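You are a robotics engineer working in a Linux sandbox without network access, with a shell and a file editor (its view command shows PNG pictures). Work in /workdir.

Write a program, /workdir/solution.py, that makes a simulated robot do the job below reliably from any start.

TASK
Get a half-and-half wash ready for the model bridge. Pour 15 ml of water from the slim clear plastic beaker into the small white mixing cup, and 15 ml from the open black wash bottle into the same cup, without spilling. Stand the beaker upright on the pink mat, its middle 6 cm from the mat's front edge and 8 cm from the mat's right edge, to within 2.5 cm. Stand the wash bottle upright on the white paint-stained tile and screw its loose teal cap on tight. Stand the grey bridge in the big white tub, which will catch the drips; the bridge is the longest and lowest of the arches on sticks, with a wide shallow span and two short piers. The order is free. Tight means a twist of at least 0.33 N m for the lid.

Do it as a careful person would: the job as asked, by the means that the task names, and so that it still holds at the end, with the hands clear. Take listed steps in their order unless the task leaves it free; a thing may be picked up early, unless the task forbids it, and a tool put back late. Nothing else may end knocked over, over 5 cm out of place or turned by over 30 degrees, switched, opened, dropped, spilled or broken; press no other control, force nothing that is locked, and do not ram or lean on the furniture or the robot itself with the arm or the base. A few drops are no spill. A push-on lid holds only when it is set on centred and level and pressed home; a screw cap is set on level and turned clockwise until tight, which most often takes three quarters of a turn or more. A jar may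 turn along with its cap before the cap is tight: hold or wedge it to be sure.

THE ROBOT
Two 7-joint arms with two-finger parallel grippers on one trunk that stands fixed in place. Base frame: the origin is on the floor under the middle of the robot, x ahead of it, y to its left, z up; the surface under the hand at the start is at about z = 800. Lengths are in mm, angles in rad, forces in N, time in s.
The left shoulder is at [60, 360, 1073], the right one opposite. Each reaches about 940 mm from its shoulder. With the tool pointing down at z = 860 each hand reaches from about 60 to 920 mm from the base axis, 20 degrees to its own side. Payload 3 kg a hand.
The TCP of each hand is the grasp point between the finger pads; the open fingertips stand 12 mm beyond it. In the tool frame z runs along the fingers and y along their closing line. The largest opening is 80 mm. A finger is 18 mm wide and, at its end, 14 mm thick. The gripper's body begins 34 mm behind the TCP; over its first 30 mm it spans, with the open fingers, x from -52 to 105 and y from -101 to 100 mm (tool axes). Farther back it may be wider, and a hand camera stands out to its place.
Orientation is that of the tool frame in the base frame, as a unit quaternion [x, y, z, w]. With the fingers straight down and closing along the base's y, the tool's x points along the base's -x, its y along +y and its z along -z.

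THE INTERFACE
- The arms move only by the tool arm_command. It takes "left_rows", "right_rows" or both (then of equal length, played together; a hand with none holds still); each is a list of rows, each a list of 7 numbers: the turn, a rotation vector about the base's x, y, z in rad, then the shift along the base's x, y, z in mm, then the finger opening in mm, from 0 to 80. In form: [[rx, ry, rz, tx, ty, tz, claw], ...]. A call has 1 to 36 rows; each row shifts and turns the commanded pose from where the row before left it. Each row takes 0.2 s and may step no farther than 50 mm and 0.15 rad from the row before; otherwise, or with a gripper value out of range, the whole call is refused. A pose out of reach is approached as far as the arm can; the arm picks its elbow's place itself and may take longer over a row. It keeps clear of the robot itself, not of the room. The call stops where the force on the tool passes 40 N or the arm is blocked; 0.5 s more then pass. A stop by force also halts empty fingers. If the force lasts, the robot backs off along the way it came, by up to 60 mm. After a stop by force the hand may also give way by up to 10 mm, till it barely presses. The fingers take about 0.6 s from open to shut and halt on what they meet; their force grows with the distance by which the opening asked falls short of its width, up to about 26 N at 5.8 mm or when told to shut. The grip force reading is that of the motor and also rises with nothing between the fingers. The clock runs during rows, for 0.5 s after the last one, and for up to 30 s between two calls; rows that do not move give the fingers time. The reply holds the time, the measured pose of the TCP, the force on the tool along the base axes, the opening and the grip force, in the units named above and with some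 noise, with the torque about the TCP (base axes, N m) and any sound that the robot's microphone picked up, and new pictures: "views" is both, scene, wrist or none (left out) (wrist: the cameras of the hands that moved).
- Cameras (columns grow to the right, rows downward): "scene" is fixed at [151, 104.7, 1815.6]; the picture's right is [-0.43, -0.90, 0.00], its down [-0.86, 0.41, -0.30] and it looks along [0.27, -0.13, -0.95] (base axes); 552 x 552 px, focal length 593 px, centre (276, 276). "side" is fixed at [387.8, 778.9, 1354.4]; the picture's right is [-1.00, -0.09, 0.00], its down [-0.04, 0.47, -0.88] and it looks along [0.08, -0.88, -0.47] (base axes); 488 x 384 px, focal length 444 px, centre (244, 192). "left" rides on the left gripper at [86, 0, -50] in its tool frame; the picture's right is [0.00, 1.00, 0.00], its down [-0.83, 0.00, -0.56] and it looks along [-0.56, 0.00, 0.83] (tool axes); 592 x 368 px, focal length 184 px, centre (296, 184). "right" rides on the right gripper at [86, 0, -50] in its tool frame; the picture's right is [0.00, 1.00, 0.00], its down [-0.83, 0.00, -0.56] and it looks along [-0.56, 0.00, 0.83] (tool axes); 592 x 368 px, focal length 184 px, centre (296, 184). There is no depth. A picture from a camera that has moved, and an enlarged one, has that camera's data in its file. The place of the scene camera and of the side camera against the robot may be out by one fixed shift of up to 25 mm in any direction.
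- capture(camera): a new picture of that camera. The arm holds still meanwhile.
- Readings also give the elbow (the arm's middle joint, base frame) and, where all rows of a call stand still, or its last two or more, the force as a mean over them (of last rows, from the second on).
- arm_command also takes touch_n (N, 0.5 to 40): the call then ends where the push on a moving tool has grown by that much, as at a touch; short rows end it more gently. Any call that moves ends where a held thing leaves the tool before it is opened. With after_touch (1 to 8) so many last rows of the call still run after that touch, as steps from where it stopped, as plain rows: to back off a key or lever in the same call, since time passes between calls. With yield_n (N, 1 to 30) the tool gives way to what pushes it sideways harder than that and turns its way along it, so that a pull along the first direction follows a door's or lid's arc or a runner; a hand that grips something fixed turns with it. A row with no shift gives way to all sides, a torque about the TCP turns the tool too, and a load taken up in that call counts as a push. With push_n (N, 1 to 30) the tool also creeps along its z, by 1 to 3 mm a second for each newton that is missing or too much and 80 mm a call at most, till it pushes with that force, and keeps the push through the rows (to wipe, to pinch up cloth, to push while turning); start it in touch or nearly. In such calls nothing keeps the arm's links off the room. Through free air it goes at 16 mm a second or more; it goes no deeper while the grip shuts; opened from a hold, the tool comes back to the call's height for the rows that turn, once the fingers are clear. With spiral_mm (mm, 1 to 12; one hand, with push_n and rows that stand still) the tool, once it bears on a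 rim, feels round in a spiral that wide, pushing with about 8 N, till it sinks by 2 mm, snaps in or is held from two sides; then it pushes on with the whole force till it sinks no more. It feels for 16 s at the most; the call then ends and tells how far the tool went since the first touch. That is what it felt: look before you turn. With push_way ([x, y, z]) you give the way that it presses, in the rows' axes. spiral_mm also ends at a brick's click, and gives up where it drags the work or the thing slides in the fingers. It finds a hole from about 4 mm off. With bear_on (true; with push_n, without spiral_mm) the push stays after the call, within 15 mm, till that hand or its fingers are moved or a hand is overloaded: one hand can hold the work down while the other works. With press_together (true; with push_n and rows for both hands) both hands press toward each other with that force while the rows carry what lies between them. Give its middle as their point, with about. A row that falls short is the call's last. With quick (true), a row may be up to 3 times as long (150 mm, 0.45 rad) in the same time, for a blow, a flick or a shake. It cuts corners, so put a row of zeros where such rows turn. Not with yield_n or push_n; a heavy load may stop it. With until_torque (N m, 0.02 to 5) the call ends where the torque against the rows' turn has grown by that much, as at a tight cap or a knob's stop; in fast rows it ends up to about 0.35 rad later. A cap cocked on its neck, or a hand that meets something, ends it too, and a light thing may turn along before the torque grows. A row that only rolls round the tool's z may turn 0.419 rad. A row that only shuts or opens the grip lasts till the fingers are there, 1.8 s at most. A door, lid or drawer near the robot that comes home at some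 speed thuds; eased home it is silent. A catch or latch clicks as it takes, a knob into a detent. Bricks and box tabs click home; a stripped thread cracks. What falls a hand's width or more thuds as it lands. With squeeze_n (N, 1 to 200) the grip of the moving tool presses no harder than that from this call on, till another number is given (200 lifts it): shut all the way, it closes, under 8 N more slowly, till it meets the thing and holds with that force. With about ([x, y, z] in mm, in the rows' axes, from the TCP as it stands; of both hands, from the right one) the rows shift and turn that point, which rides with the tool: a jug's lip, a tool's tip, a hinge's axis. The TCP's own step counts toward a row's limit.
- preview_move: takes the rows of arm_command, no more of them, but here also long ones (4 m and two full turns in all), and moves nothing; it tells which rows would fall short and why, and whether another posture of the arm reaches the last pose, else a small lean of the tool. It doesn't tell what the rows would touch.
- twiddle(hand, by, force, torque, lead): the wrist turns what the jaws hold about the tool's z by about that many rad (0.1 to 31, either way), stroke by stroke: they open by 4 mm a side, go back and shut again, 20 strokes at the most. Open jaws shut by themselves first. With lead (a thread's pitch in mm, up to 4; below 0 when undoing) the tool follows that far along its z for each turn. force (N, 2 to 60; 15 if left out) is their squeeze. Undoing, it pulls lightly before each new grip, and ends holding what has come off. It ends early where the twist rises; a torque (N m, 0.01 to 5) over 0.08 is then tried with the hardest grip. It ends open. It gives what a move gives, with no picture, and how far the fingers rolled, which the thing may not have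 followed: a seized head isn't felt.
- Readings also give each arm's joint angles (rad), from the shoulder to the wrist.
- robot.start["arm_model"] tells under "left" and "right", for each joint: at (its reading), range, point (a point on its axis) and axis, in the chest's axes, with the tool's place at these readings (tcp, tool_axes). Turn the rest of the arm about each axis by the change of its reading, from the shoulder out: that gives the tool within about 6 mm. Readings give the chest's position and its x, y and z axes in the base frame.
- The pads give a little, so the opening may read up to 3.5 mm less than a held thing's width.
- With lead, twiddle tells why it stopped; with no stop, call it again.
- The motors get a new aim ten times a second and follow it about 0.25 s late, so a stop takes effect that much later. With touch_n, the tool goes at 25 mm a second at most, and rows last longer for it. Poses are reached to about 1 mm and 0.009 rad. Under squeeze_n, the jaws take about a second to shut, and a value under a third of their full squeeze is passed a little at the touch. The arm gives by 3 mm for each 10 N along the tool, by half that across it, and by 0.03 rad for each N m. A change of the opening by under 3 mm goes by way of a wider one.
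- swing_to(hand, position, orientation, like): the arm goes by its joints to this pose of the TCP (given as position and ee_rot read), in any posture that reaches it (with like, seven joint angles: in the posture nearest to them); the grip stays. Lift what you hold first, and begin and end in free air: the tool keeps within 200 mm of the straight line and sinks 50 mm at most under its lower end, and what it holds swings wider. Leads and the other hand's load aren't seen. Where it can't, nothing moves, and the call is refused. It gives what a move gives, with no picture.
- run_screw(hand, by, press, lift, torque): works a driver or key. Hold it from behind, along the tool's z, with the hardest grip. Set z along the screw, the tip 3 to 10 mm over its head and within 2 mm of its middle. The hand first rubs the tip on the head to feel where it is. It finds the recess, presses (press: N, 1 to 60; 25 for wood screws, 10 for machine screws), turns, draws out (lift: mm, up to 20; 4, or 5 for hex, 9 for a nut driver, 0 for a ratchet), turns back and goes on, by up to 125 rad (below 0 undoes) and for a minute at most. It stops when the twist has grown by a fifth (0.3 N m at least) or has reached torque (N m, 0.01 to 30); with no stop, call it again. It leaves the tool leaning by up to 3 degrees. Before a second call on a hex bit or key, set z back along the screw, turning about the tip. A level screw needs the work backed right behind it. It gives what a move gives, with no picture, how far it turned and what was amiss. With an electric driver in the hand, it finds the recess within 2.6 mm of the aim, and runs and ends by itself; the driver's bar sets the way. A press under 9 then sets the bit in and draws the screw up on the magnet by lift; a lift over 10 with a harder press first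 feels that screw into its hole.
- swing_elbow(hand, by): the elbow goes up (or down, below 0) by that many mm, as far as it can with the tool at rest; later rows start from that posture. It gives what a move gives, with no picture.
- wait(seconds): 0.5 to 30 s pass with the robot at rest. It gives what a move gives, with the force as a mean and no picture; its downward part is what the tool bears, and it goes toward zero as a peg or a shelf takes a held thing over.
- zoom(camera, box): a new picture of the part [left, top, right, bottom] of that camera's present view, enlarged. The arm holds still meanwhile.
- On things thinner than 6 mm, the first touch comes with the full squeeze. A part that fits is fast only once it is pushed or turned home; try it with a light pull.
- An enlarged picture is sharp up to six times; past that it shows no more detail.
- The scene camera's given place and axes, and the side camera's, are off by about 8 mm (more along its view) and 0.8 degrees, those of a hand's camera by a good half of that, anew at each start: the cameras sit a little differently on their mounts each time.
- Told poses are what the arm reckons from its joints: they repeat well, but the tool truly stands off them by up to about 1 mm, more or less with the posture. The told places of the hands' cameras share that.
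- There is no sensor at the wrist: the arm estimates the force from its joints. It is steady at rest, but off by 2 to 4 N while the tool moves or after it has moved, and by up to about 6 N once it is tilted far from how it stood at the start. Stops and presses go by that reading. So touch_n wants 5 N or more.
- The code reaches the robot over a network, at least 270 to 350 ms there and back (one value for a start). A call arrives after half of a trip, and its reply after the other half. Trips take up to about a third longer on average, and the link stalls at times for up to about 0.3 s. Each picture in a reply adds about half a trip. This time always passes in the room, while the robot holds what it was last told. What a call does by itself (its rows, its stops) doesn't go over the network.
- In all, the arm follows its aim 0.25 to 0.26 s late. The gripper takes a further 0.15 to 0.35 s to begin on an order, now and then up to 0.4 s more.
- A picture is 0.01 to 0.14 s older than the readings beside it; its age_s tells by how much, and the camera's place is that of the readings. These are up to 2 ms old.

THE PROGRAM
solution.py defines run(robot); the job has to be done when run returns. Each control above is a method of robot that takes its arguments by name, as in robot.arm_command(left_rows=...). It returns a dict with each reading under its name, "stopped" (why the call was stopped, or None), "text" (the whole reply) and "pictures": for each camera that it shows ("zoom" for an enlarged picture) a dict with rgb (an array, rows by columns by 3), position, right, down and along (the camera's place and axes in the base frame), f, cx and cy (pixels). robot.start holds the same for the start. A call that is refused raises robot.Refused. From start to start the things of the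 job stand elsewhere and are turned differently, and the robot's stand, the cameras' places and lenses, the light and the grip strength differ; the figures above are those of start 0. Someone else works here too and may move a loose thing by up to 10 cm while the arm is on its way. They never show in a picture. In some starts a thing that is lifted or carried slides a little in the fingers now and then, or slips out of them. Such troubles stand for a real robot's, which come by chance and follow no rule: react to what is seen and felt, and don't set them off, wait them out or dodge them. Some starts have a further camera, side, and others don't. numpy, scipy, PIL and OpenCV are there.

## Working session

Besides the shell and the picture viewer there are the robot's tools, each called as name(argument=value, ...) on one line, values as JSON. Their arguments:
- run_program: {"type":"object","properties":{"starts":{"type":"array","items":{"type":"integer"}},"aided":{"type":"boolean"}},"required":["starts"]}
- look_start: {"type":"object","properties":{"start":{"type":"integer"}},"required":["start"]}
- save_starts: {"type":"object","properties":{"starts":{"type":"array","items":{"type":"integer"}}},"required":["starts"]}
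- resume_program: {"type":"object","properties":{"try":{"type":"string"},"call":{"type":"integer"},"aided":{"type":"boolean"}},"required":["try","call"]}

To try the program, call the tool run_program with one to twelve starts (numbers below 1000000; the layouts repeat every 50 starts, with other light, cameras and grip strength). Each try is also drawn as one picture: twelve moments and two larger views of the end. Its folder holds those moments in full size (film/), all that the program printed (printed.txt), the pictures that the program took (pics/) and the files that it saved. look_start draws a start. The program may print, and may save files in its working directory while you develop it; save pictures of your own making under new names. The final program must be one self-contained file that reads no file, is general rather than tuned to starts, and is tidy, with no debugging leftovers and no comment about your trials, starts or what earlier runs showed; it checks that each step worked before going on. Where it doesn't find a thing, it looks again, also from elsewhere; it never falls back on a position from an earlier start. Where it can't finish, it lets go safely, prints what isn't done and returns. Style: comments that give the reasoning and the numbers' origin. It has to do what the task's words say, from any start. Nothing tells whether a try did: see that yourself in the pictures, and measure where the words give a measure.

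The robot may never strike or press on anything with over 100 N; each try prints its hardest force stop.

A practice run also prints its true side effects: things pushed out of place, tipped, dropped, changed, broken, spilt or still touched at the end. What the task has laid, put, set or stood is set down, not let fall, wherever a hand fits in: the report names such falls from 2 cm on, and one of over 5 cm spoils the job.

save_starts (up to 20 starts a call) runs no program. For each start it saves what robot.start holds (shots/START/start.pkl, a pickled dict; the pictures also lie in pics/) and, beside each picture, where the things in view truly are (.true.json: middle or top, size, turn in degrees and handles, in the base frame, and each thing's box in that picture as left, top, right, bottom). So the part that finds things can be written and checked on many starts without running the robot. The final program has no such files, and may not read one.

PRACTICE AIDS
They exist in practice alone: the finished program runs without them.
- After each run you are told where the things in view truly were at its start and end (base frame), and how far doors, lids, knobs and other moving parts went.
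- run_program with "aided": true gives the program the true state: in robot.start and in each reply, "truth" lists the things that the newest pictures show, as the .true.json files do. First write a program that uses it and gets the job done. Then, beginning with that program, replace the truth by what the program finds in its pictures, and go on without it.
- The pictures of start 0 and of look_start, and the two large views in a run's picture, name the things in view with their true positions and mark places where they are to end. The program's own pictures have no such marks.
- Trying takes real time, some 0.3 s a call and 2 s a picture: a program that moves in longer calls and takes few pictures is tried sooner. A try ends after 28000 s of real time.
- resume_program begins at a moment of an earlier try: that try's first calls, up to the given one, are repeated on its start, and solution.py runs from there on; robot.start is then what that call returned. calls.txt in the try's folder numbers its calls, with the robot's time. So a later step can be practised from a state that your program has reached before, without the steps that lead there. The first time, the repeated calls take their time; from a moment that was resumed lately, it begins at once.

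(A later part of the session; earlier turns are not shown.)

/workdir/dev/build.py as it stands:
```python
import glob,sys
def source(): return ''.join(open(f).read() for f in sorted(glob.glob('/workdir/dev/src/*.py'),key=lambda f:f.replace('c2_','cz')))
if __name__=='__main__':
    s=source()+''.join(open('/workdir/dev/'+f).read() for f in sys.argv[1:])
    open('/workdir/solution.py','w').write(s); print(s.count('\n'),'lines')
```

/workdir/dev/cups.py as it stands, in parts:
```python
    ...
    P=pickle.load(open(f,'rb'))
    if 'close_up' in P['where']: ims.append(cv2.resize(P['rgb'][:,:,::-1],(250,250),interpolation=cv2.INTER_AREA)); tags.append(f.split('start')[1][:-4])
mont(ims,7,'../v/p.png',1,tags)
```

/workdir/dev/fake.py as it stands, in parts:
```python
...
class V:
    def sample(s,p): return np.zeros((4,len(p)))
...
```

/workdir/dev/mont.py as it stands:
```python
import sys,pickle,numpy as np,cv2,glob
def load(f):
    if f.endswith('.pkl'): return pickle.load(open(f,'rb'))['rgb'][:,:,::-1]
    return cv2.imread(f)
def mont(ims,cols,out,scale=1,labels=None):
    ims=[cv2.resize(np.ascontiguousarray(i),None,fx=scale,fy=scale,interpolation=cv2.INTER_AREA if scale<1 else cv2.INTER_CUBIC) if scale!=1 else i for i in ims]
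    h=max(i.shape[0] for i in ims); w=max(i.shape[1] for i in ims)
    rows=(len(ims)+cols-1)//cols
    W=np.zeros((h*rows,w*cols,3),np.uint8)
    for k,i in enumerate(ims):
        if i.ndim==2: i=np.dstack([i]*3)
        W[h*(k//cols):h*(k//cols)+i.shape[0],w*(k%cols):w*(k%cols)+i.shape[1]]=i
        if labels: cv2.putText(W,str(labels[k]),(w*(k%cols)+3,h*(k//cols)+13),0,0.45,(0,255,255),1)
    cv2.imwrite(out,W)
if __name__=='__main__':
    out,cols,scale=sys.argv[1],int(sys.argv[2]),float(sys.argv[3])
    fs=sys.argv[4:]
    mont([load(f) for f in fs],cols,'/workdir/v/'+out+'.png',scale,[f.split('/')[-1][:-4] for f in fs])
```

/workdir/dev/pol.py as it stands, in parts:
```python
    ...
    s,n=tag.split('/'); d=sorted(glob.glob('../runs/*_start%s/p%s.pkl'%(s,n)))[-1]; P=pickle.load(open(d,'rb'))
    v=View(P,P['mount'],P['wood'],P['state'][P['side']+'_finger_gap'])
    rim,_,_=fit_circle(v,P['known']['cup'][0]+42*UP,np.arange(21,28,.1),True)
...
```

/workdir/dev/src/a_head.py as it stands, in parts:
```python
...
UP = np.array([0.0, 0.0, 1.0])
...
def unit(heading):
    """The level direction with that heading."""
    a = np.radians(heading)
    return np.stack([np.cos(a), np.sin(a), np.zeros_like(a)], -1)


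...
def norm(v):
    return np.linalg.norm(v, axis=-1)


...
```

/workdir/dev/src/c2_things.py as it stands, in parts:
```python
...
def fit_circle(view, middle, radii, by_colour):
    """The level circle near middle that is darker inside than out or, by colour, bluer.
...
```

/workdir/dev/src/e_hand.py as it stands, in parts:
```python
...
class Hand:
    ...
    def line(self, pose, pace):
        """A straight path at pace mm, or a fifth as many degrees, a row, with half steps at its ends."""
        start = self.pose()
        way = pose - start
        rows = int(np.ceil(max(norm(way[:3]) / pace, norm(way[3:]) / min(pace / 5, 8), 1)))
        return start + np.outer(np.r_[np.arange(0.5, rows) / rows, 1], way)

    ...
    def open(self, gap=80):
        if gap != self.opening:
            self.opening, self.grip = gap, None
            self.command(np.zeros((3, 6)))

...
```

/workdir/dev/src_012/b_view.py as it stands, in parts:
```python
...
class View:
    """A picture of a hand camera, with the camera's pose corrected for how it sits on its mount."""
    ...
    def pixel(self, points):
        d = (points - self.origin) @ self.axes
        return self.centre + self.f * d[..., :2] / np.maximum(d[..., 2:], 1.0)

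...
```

View /workdir/v/p.png

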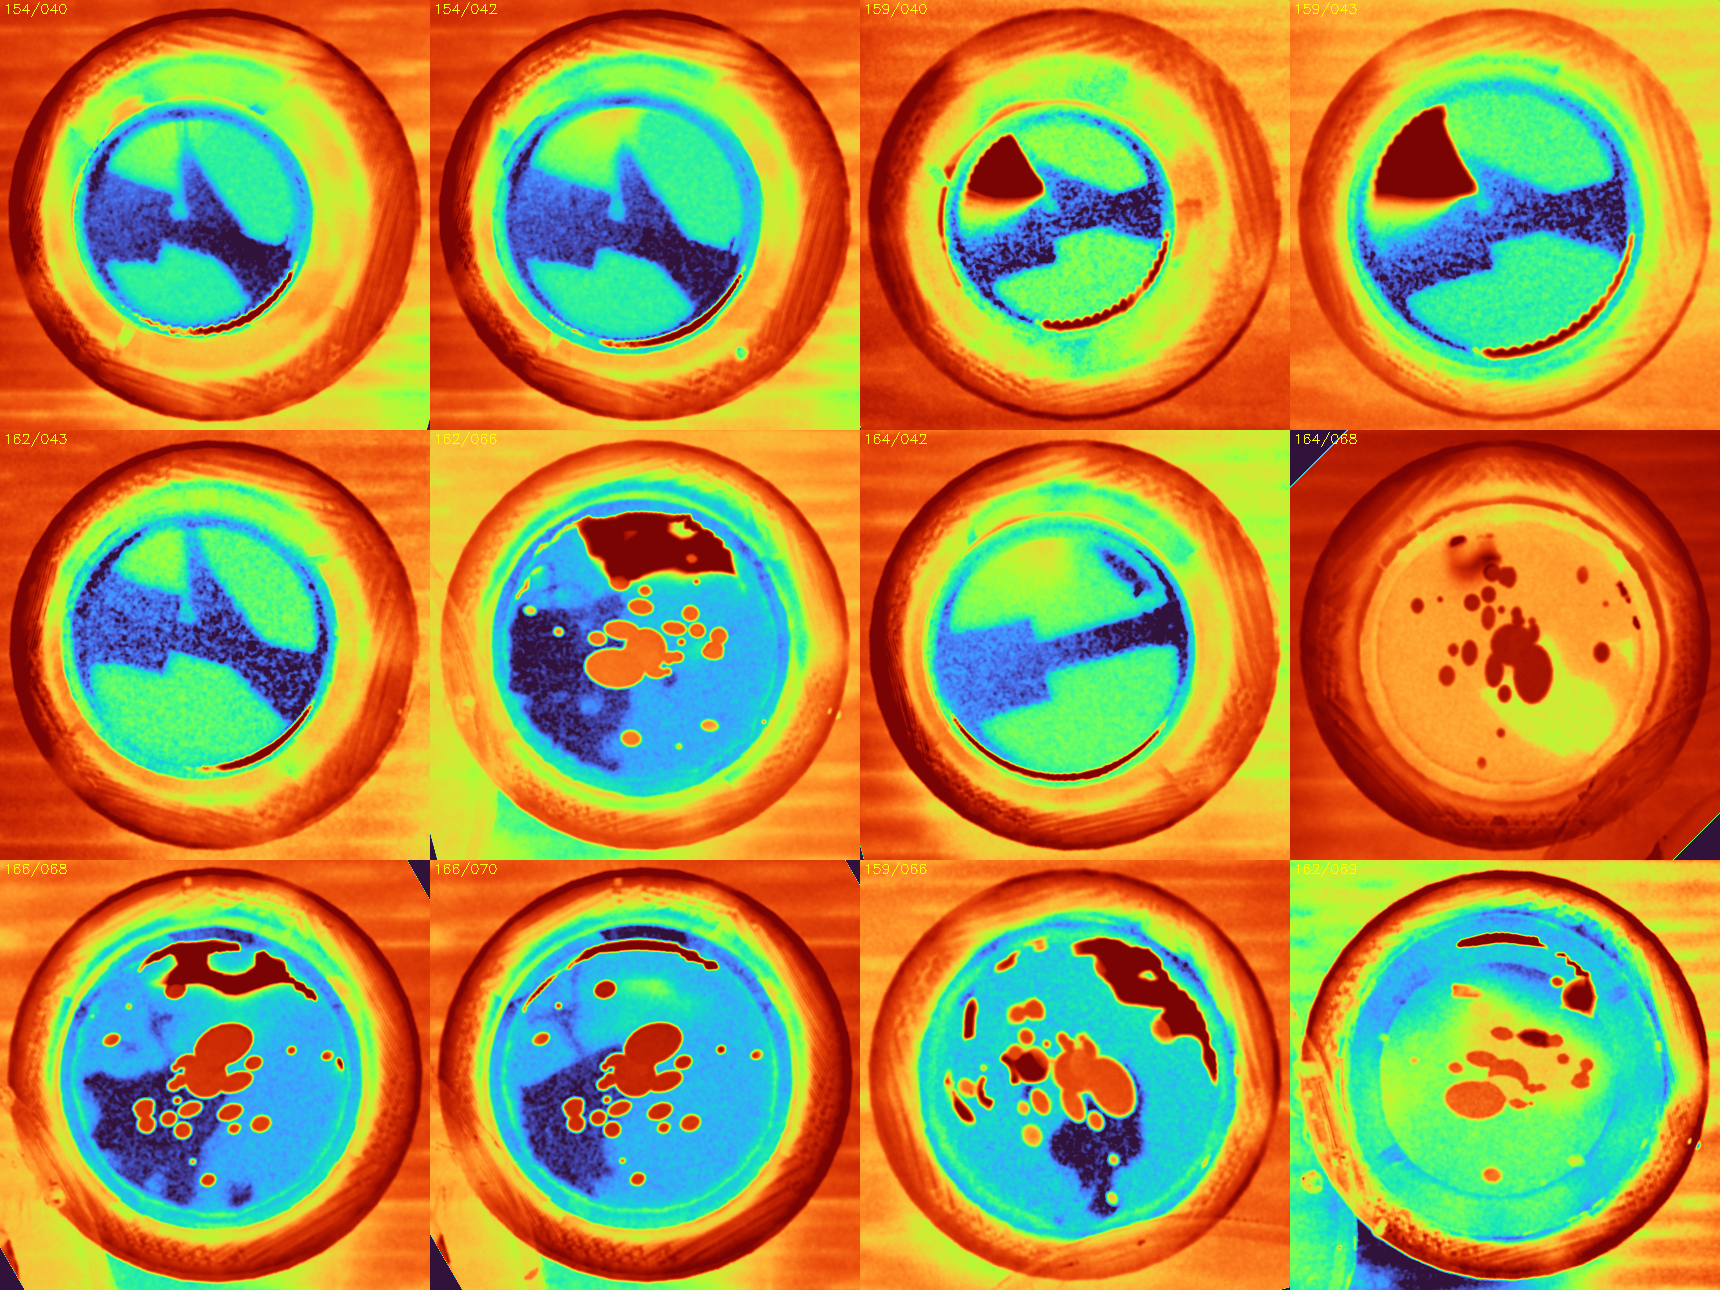

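```bash
cd /workdir/dev && cat > prof.py <<'EOF'
import pickle,sys,glob,cv2
from build import source
exec(source())
out={}
for d in sorted(glob.glob('../runs/01[5-9]*/p*.pkl')):
    P=pickle.load(open(d,'rb'))
    if 'close_up' not in P['where']: continue
    v=View(P,P['mount'],P['wood'],P['state'][P['side']+'_finger_gap'])
    rim,rr,_=fit_circle(v,P['known']['cup'][0]+42*UP,np.arange(21,28,.1),True)
    rim=v.origin+(rim-v.origin)*24/rr
    z=np.arange(2,43,.2); pts=rim+(z-42)[:,None,None]*UP+(16+z/7)[:,None,None]*unit(np.arange(0,360,2))
    ml=np.pi*((16+(z-3.5)/7)**3-16**3)*7/3000
    out[d.split('start')[1][:-4].replace('p','')]=(ml,v.sample(pts))
pickle.dump(out,open('prof.pkl','wb'))
EOF
python3 prof.py && cat > prof2.py <<'EOF'
import pickle,sys,cv2,numpy as np
from mont import mont
D=pickle.load(open('prof.pkl','rb')); ims=[]
for t in sys.argv[1:]:
    ml,(l,b,p,f)=D[t]; im=np.full((230,430,3),255,np.uint8)
    X=lambda m:np.int32((m+2)*8.5)
    for m in range(0,46,5): cv2.line(im,(int(X(m)),0),(int(X(m)),230),(220,220,220)); cv2.putText(im,str(m),(int(X(m)),225),0,.35,(0,0,0))
    k=4; mid=(ml[k:]+ml[:-k])/2
    for x,y,c in ((ml,220-(np.median(l,1)-2.3)*70,(0,0,0)),(mid,150-np.median(l[k:]-l[:-k],1)*250,(0,0,255)),(mid,150+np.median(b[k:]-b[:-k],1)*600,(255,0,0))):
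        cv2.polylines(im,[np.int32(np.c_[X(x),np.clip(y,0,229)])],False,c,1,cv2.LINE_AA)
    cv2.putText(im,t,(5,30),0,.5,(0,100,0)); ims.append(im)
mont(ims,4,'../v/p.png',1,['']*len(ims))
EOF
python3 prof2.py 154/040 154/042 154/045 154/068 154/070 159/040 159/043 159/066 159/068 159/070 159/072 162/041 162/043 162/066 162/069 164/040 164/042 164/045 164/068 166/039 166/045 166/068 166/070 156/067
```

```text
(no output)
```

View /workdir/v/p.png

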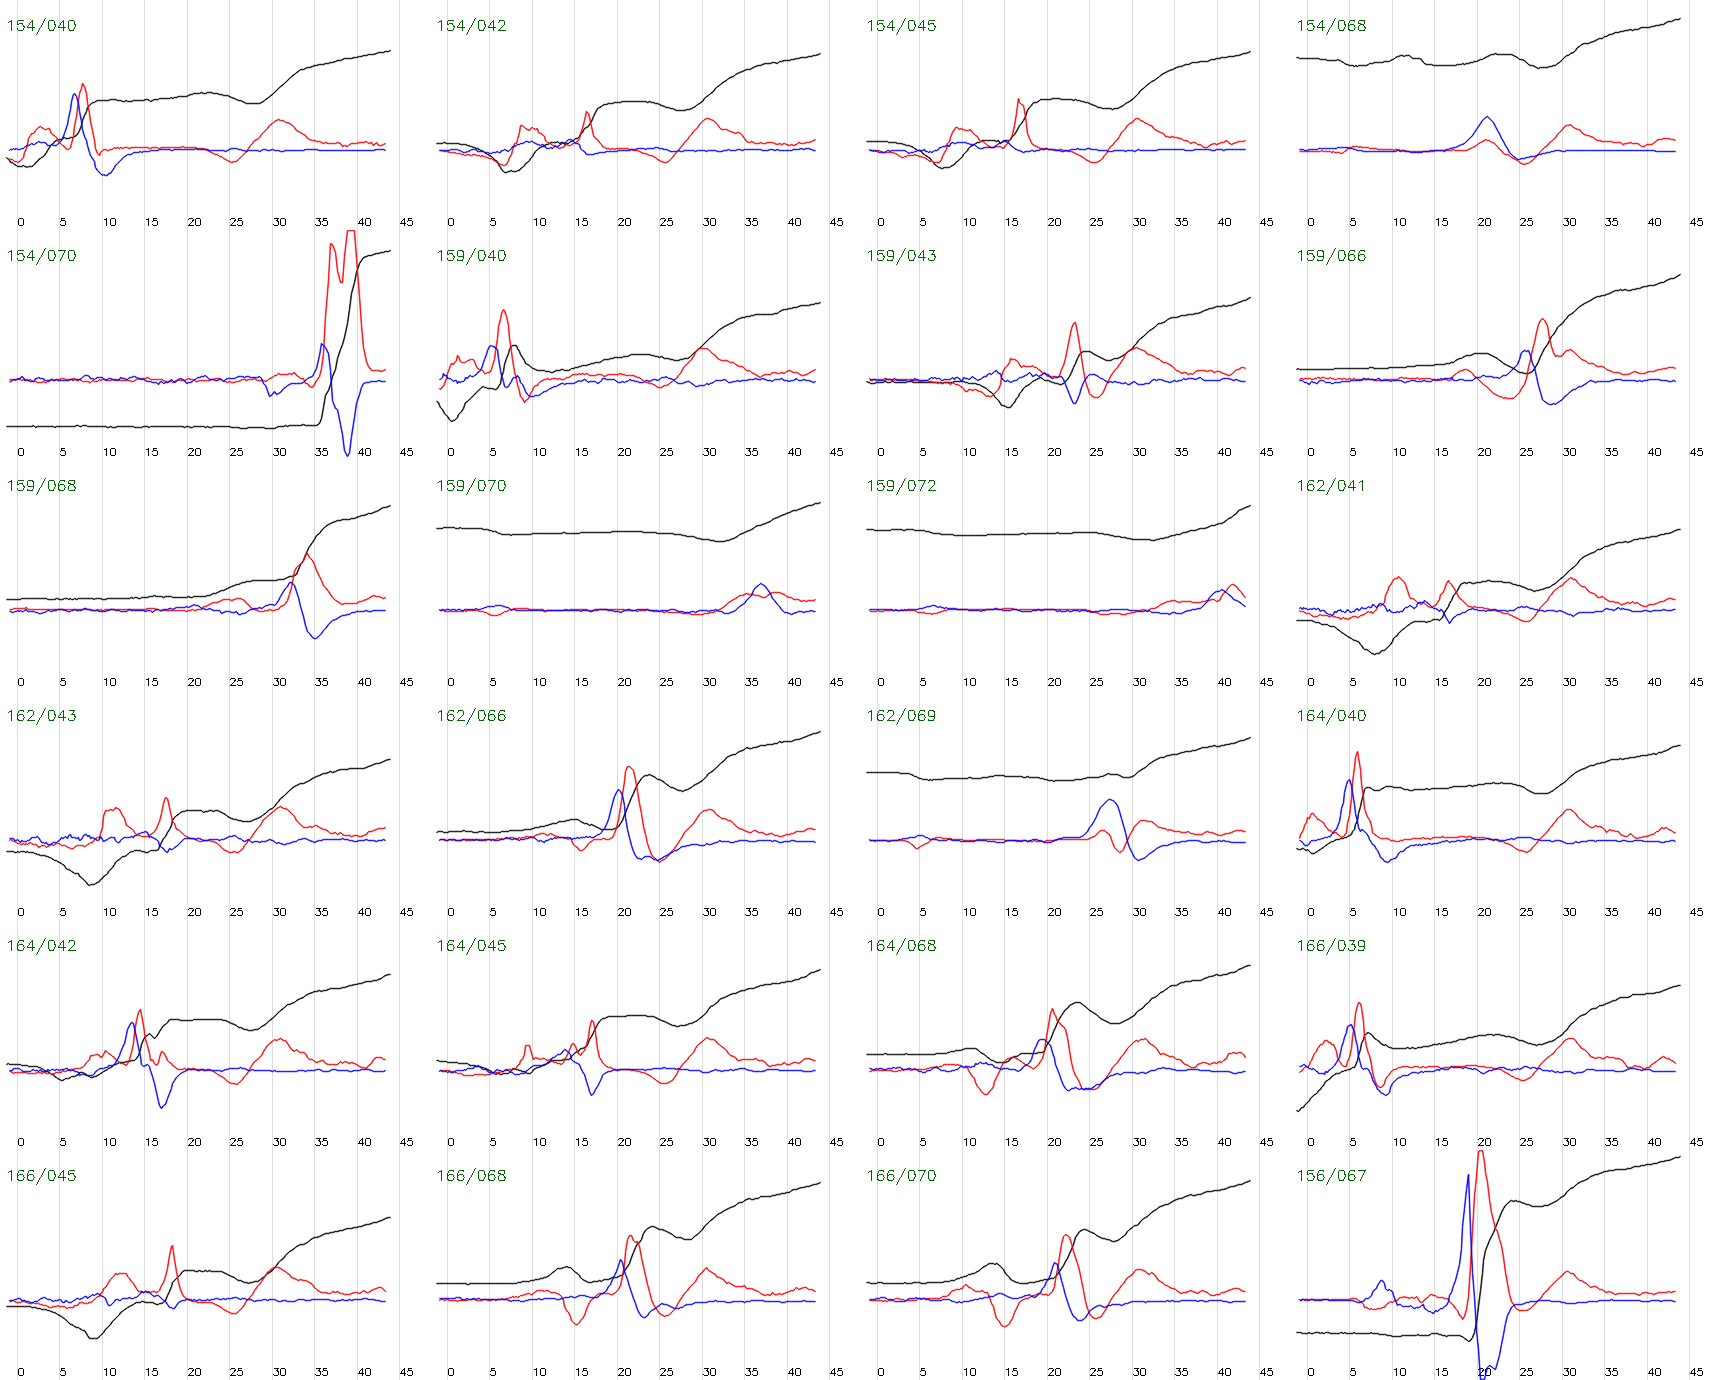

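```bash
cd /workdir/dev && cat > prof3.py <<'EOF'
import pickle,sys,numpy as np,glob,re
D=pickle.load(open('prof.pkl','rb')); z=np.arange(2,43,.2); last=None
for t,(ml,(l,b,p,f)) in D.items():
    if t[:3]!=last: last=t[:3]; print(); print(last,end=': ')
    k=4; zm=z[k//2:-k//2]; mid=ml[k//2:-k//2]
    s=np.median(l[k:]-l[:-k],1)-.12*np.exp(-((zm-32.2)/2.6)**2); c=np.median(b[:-k]-b[k:],1)
    pale=np.median(l[-1])-np.median(l[0])
    if pale<1: i=c.argmax(); print('P%.1f %.1f(%.2f)'%(pale,mid[i],c[i]),end=' | '); continue
    pk=[i for i in range(1,len(s)-1) if s[i]==s[max(i-5,0):i+6].max() and s[i]>max(.6*s.max(),.07)]
    i=pk[-1]; j=i+k//2; ring=np.median(b[min(j+22,len(z)-1)]-b[j+4])
    print('D%.1f %.1f(%.2f/%.2f r%.2f)'%(pale,mid[i],s[i],s[i+15:].max(initial=0),ring),end=' | ')
EOF
python3 prof3.py
```

```text
103: D1.7 9.6(0.25/0.05 r0.09) | D1.6 13.9(0.35/0.05 r-0.00) | D1.6 14.3(0.36/0.05 r-0.00) | D1.6 15.3(0.37/0.04 r-0.01) | P0.4 18.4(0.04) | D2.5 34.7(0.64/0.04 r0.11) | 
111: D1.7 8.5(0.24/0.04 r0.16) | D1.6 13.4(0.40/0.04 r-0.00) | D1.6 14.1(0.41/0.05 r-0.01) | D1.5 15.3(0.41/0.04 r-0.01) | P0.4 18.6(0.05) | D1.8 35.3(0.60/0.05 r0.02) | 
122: D1.7 8.5(0.28/0.04 r0.11) | D1.3 16.0(0.29/0.05 r-0.00) | D1.3 17.9(0.28/0.05 r-0.00) | P0.5 20.1(0.05) | D2.5 36.6(0.64/0.04 r0.13) | 
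152: D1.6 8.7(0.24/0.04 r0.09) | D1.5 13.4(0.30/0.04 r0.00) | D1.5 14.3(0.34/0.04 r-0.00) | D1.5 14.5(0.36/0.04 r-0.01) | P0.4 17.7(0.04) | P0.4 24.8(0.05) | P0.3 28.0(0.05) | P0.4 29.8(0.04) | 
154: D1.5 7.7(0.27/0.04 r0.17) | D1.3 16.4(0.15/0.05 r0.01) | D1.3 16.6(0.21/0.04 r-0.00) | P0.6 21.3(0.06) | D2.5 39.4(0.71/0.00 r0.01) | 
155: D1.4 7.6(0.28/0.04 r0.13) | D1.4 14.1(0.31/0.04 r-0.00) | D1.4 15.1(0.34/0.04 r-0.01) | P0.5 19.2(0.06) | P0.4 27.2(0.07) | P0.4 29.5(0.06) | P0.4 29.8(0.04) | P0.4 32.6(0.05) | 
156: D1.6 7.2(0.30/0.05 r0.10) | D1.9 14.9(0.32/0.04 r-0.01) | D2.5 20.4(0.64/0.04 r0.26) | D2.5 27.2(0.69/0.04 r-0.01) | D2.5 30.0(0.78/0.04 r-0.00) | 
158: D1.6 6.8(0.33/0.04 r0.13) | D1.3 16.6(0.21/0.04 r-0.00) | D1.3 17.3(0.21/0.05 r-0.00) | D1.3 17.5(0.23/0.05 r-0.00) | P0.6 20.6(0.05) | D2.6 28.0(0.62/0.07 r0.22) | 
159: D1.4 6.6(0.28/0.04 r0.06) | D1.2 23.4(0.23/0.05 r-0.01) | D1.3 27.7(0.16/0.05 r0.11) | D1.3 34.2(0.21/0.06 r0.09) | P0.4 36.9(0.04) | P0.3 40.5(0.03) | 
162: D1.6 7.7(0.30/0.05 r0.15) | D1.3 16.6(0.12/0.05 r0.01) | D1.3 17.5(0.17/0.05 r0.00) | D1.4 21.3(0.29/0.05 r0.15) | P0.5 27.5(0.07) | P0.5 29.2(0.06) | P0.5 30.5(0.06) | 
164: D1.5 5.9(0.36/0.05 r0.10) | D1.3 14.5(0.24/0.05 r0.15) | D1.3 17.0(0.20/0.04 r0.01) | D1.3 20.6(0.25/0.07 r0.15) | 
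165: D2.0 8.3(0.26/0.04 r0.11) | D1.9 15.5(0.30/0.04 r-0.00) | P0.3 19.7(0.05) | D2.5 30.3(0.40/0.04 r0.03) | 
166: D1.8 6.1(0.27/0.06 r0.13) | D1.3 15.3(0.16/0.06 r0.08) | D1.2 17.7(0.14/0.05 r0.00) | D1.3 18.4(0.22/0.06 r0.00) | D1.4 21.5(0.26/0.05 r0.08) | D1.5 22.2(0.26/0.05 r0.09) | 
```

```bash
cd /workdir/dev && ls ../runs/*/z_*.pkl | sed 's/.*runs.//' | tr '\n' ' '; grep -l "z_" *.py; cat > zz.py <<'EOF'
import pickle,sys,glob,cv2
from build import source
exec(source())
from mont import mont
ims=[];tags=[]
for f in sorted(glob.glob('../runs/%s/z_%s.pkl'%(sys.argv[1],sys.argv[2]))):
    Z=pickle.load(open(f,'rb')); v=View(Z,np.zeros(6)); p=Z['place']; d=p-v.origin; h=np.degrees(np.arctan2(d[1],d[0]))
    H=100 if 'cup' not in f else 55; S=5 if 'cup' not in f else 9
    u,z=np.meshgrid(np.arange(-34,34,1/S)*(1 if S==5 else .85),np.arange(H-10,-18,-1/S)); uv=v.pixel(p+u[...,None]*unit(h-90)+z[...,None]*UP).astype(np.float32)
    im=cv2.remap(Z['rgb'],uv,None,cv2.INTER_CUBIC)[:,:,::-1].copy()
    for k in range(0,H-10,10): y=int((H-10-k)*S); cv2.line(im,(0,y),(12,y),(0,255,255)); cv2.putText(im,str(k),(12,y+4),0,.35,(0,255,255))
    ims.append(im); tags.append(f.split('start')[1][:3]+' el%.0f'%np.degrees(np.arcsin(-d[2]/norm(d))))
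mont(ims,5,'../v/p.png',1,tags)
EOF
python3 zz.py '01[56]*' 'b*'
```

```text
013_start0/z_side_beaker.pkl 013_start0/z_side_bottle.pkl 013_start0/z_side_cup.pkl 014_start0/z_side_beaker.pkl 014_start0/z_side_bottle.pkl 014_start0/z_side_cup.pkl 015_start103/z_beaker.pkl 015_start103/z_bottle.pkl 015_start103/z_cup.pkl 015_start111/z_bottle.pkl 015_start122/z_beaker.pkl 015_start122/z_bottle.pkl 015_start122/z_cup.pkl 016_start152/z_beaker.pkl 016_start152/z_bottle.pkl 016_start152/z_cup.pkl 016_start154/z_beaker.pkl 016_start154/z_bottle.pkl 016_start154/z_cup.pkl 016_start155/z_bottle.pkl 016_start155/z_cup.pkl 016_start156/z_beaker.pkl 016_start156/z_bottle.pkl 016_start156/z_cup.pkl 016_start158/z_beaker.pkl 016_start158/z_bottle.pkl 016_start158/z_cup.pkl 016_start159/z_beaker.pkl 016_start159/z_bottle.pkl 016_start159/z_cup.pkl 016_start162/z_bottle.pkl 016_start162/z_cup.pkl 016_start164/z_beaker.pkl 016_start164/z_bottle.pkl 016_start164/z_cup.pkl 016_start165/z_beaker.pkl 016_start165/z_bottle.pkl 016_start165/z_cup.pkl 016_start166/z_beaker.pkl 016_start166/z_bottle.pkl 016_start166/z_cup.pkl wrap.py
```

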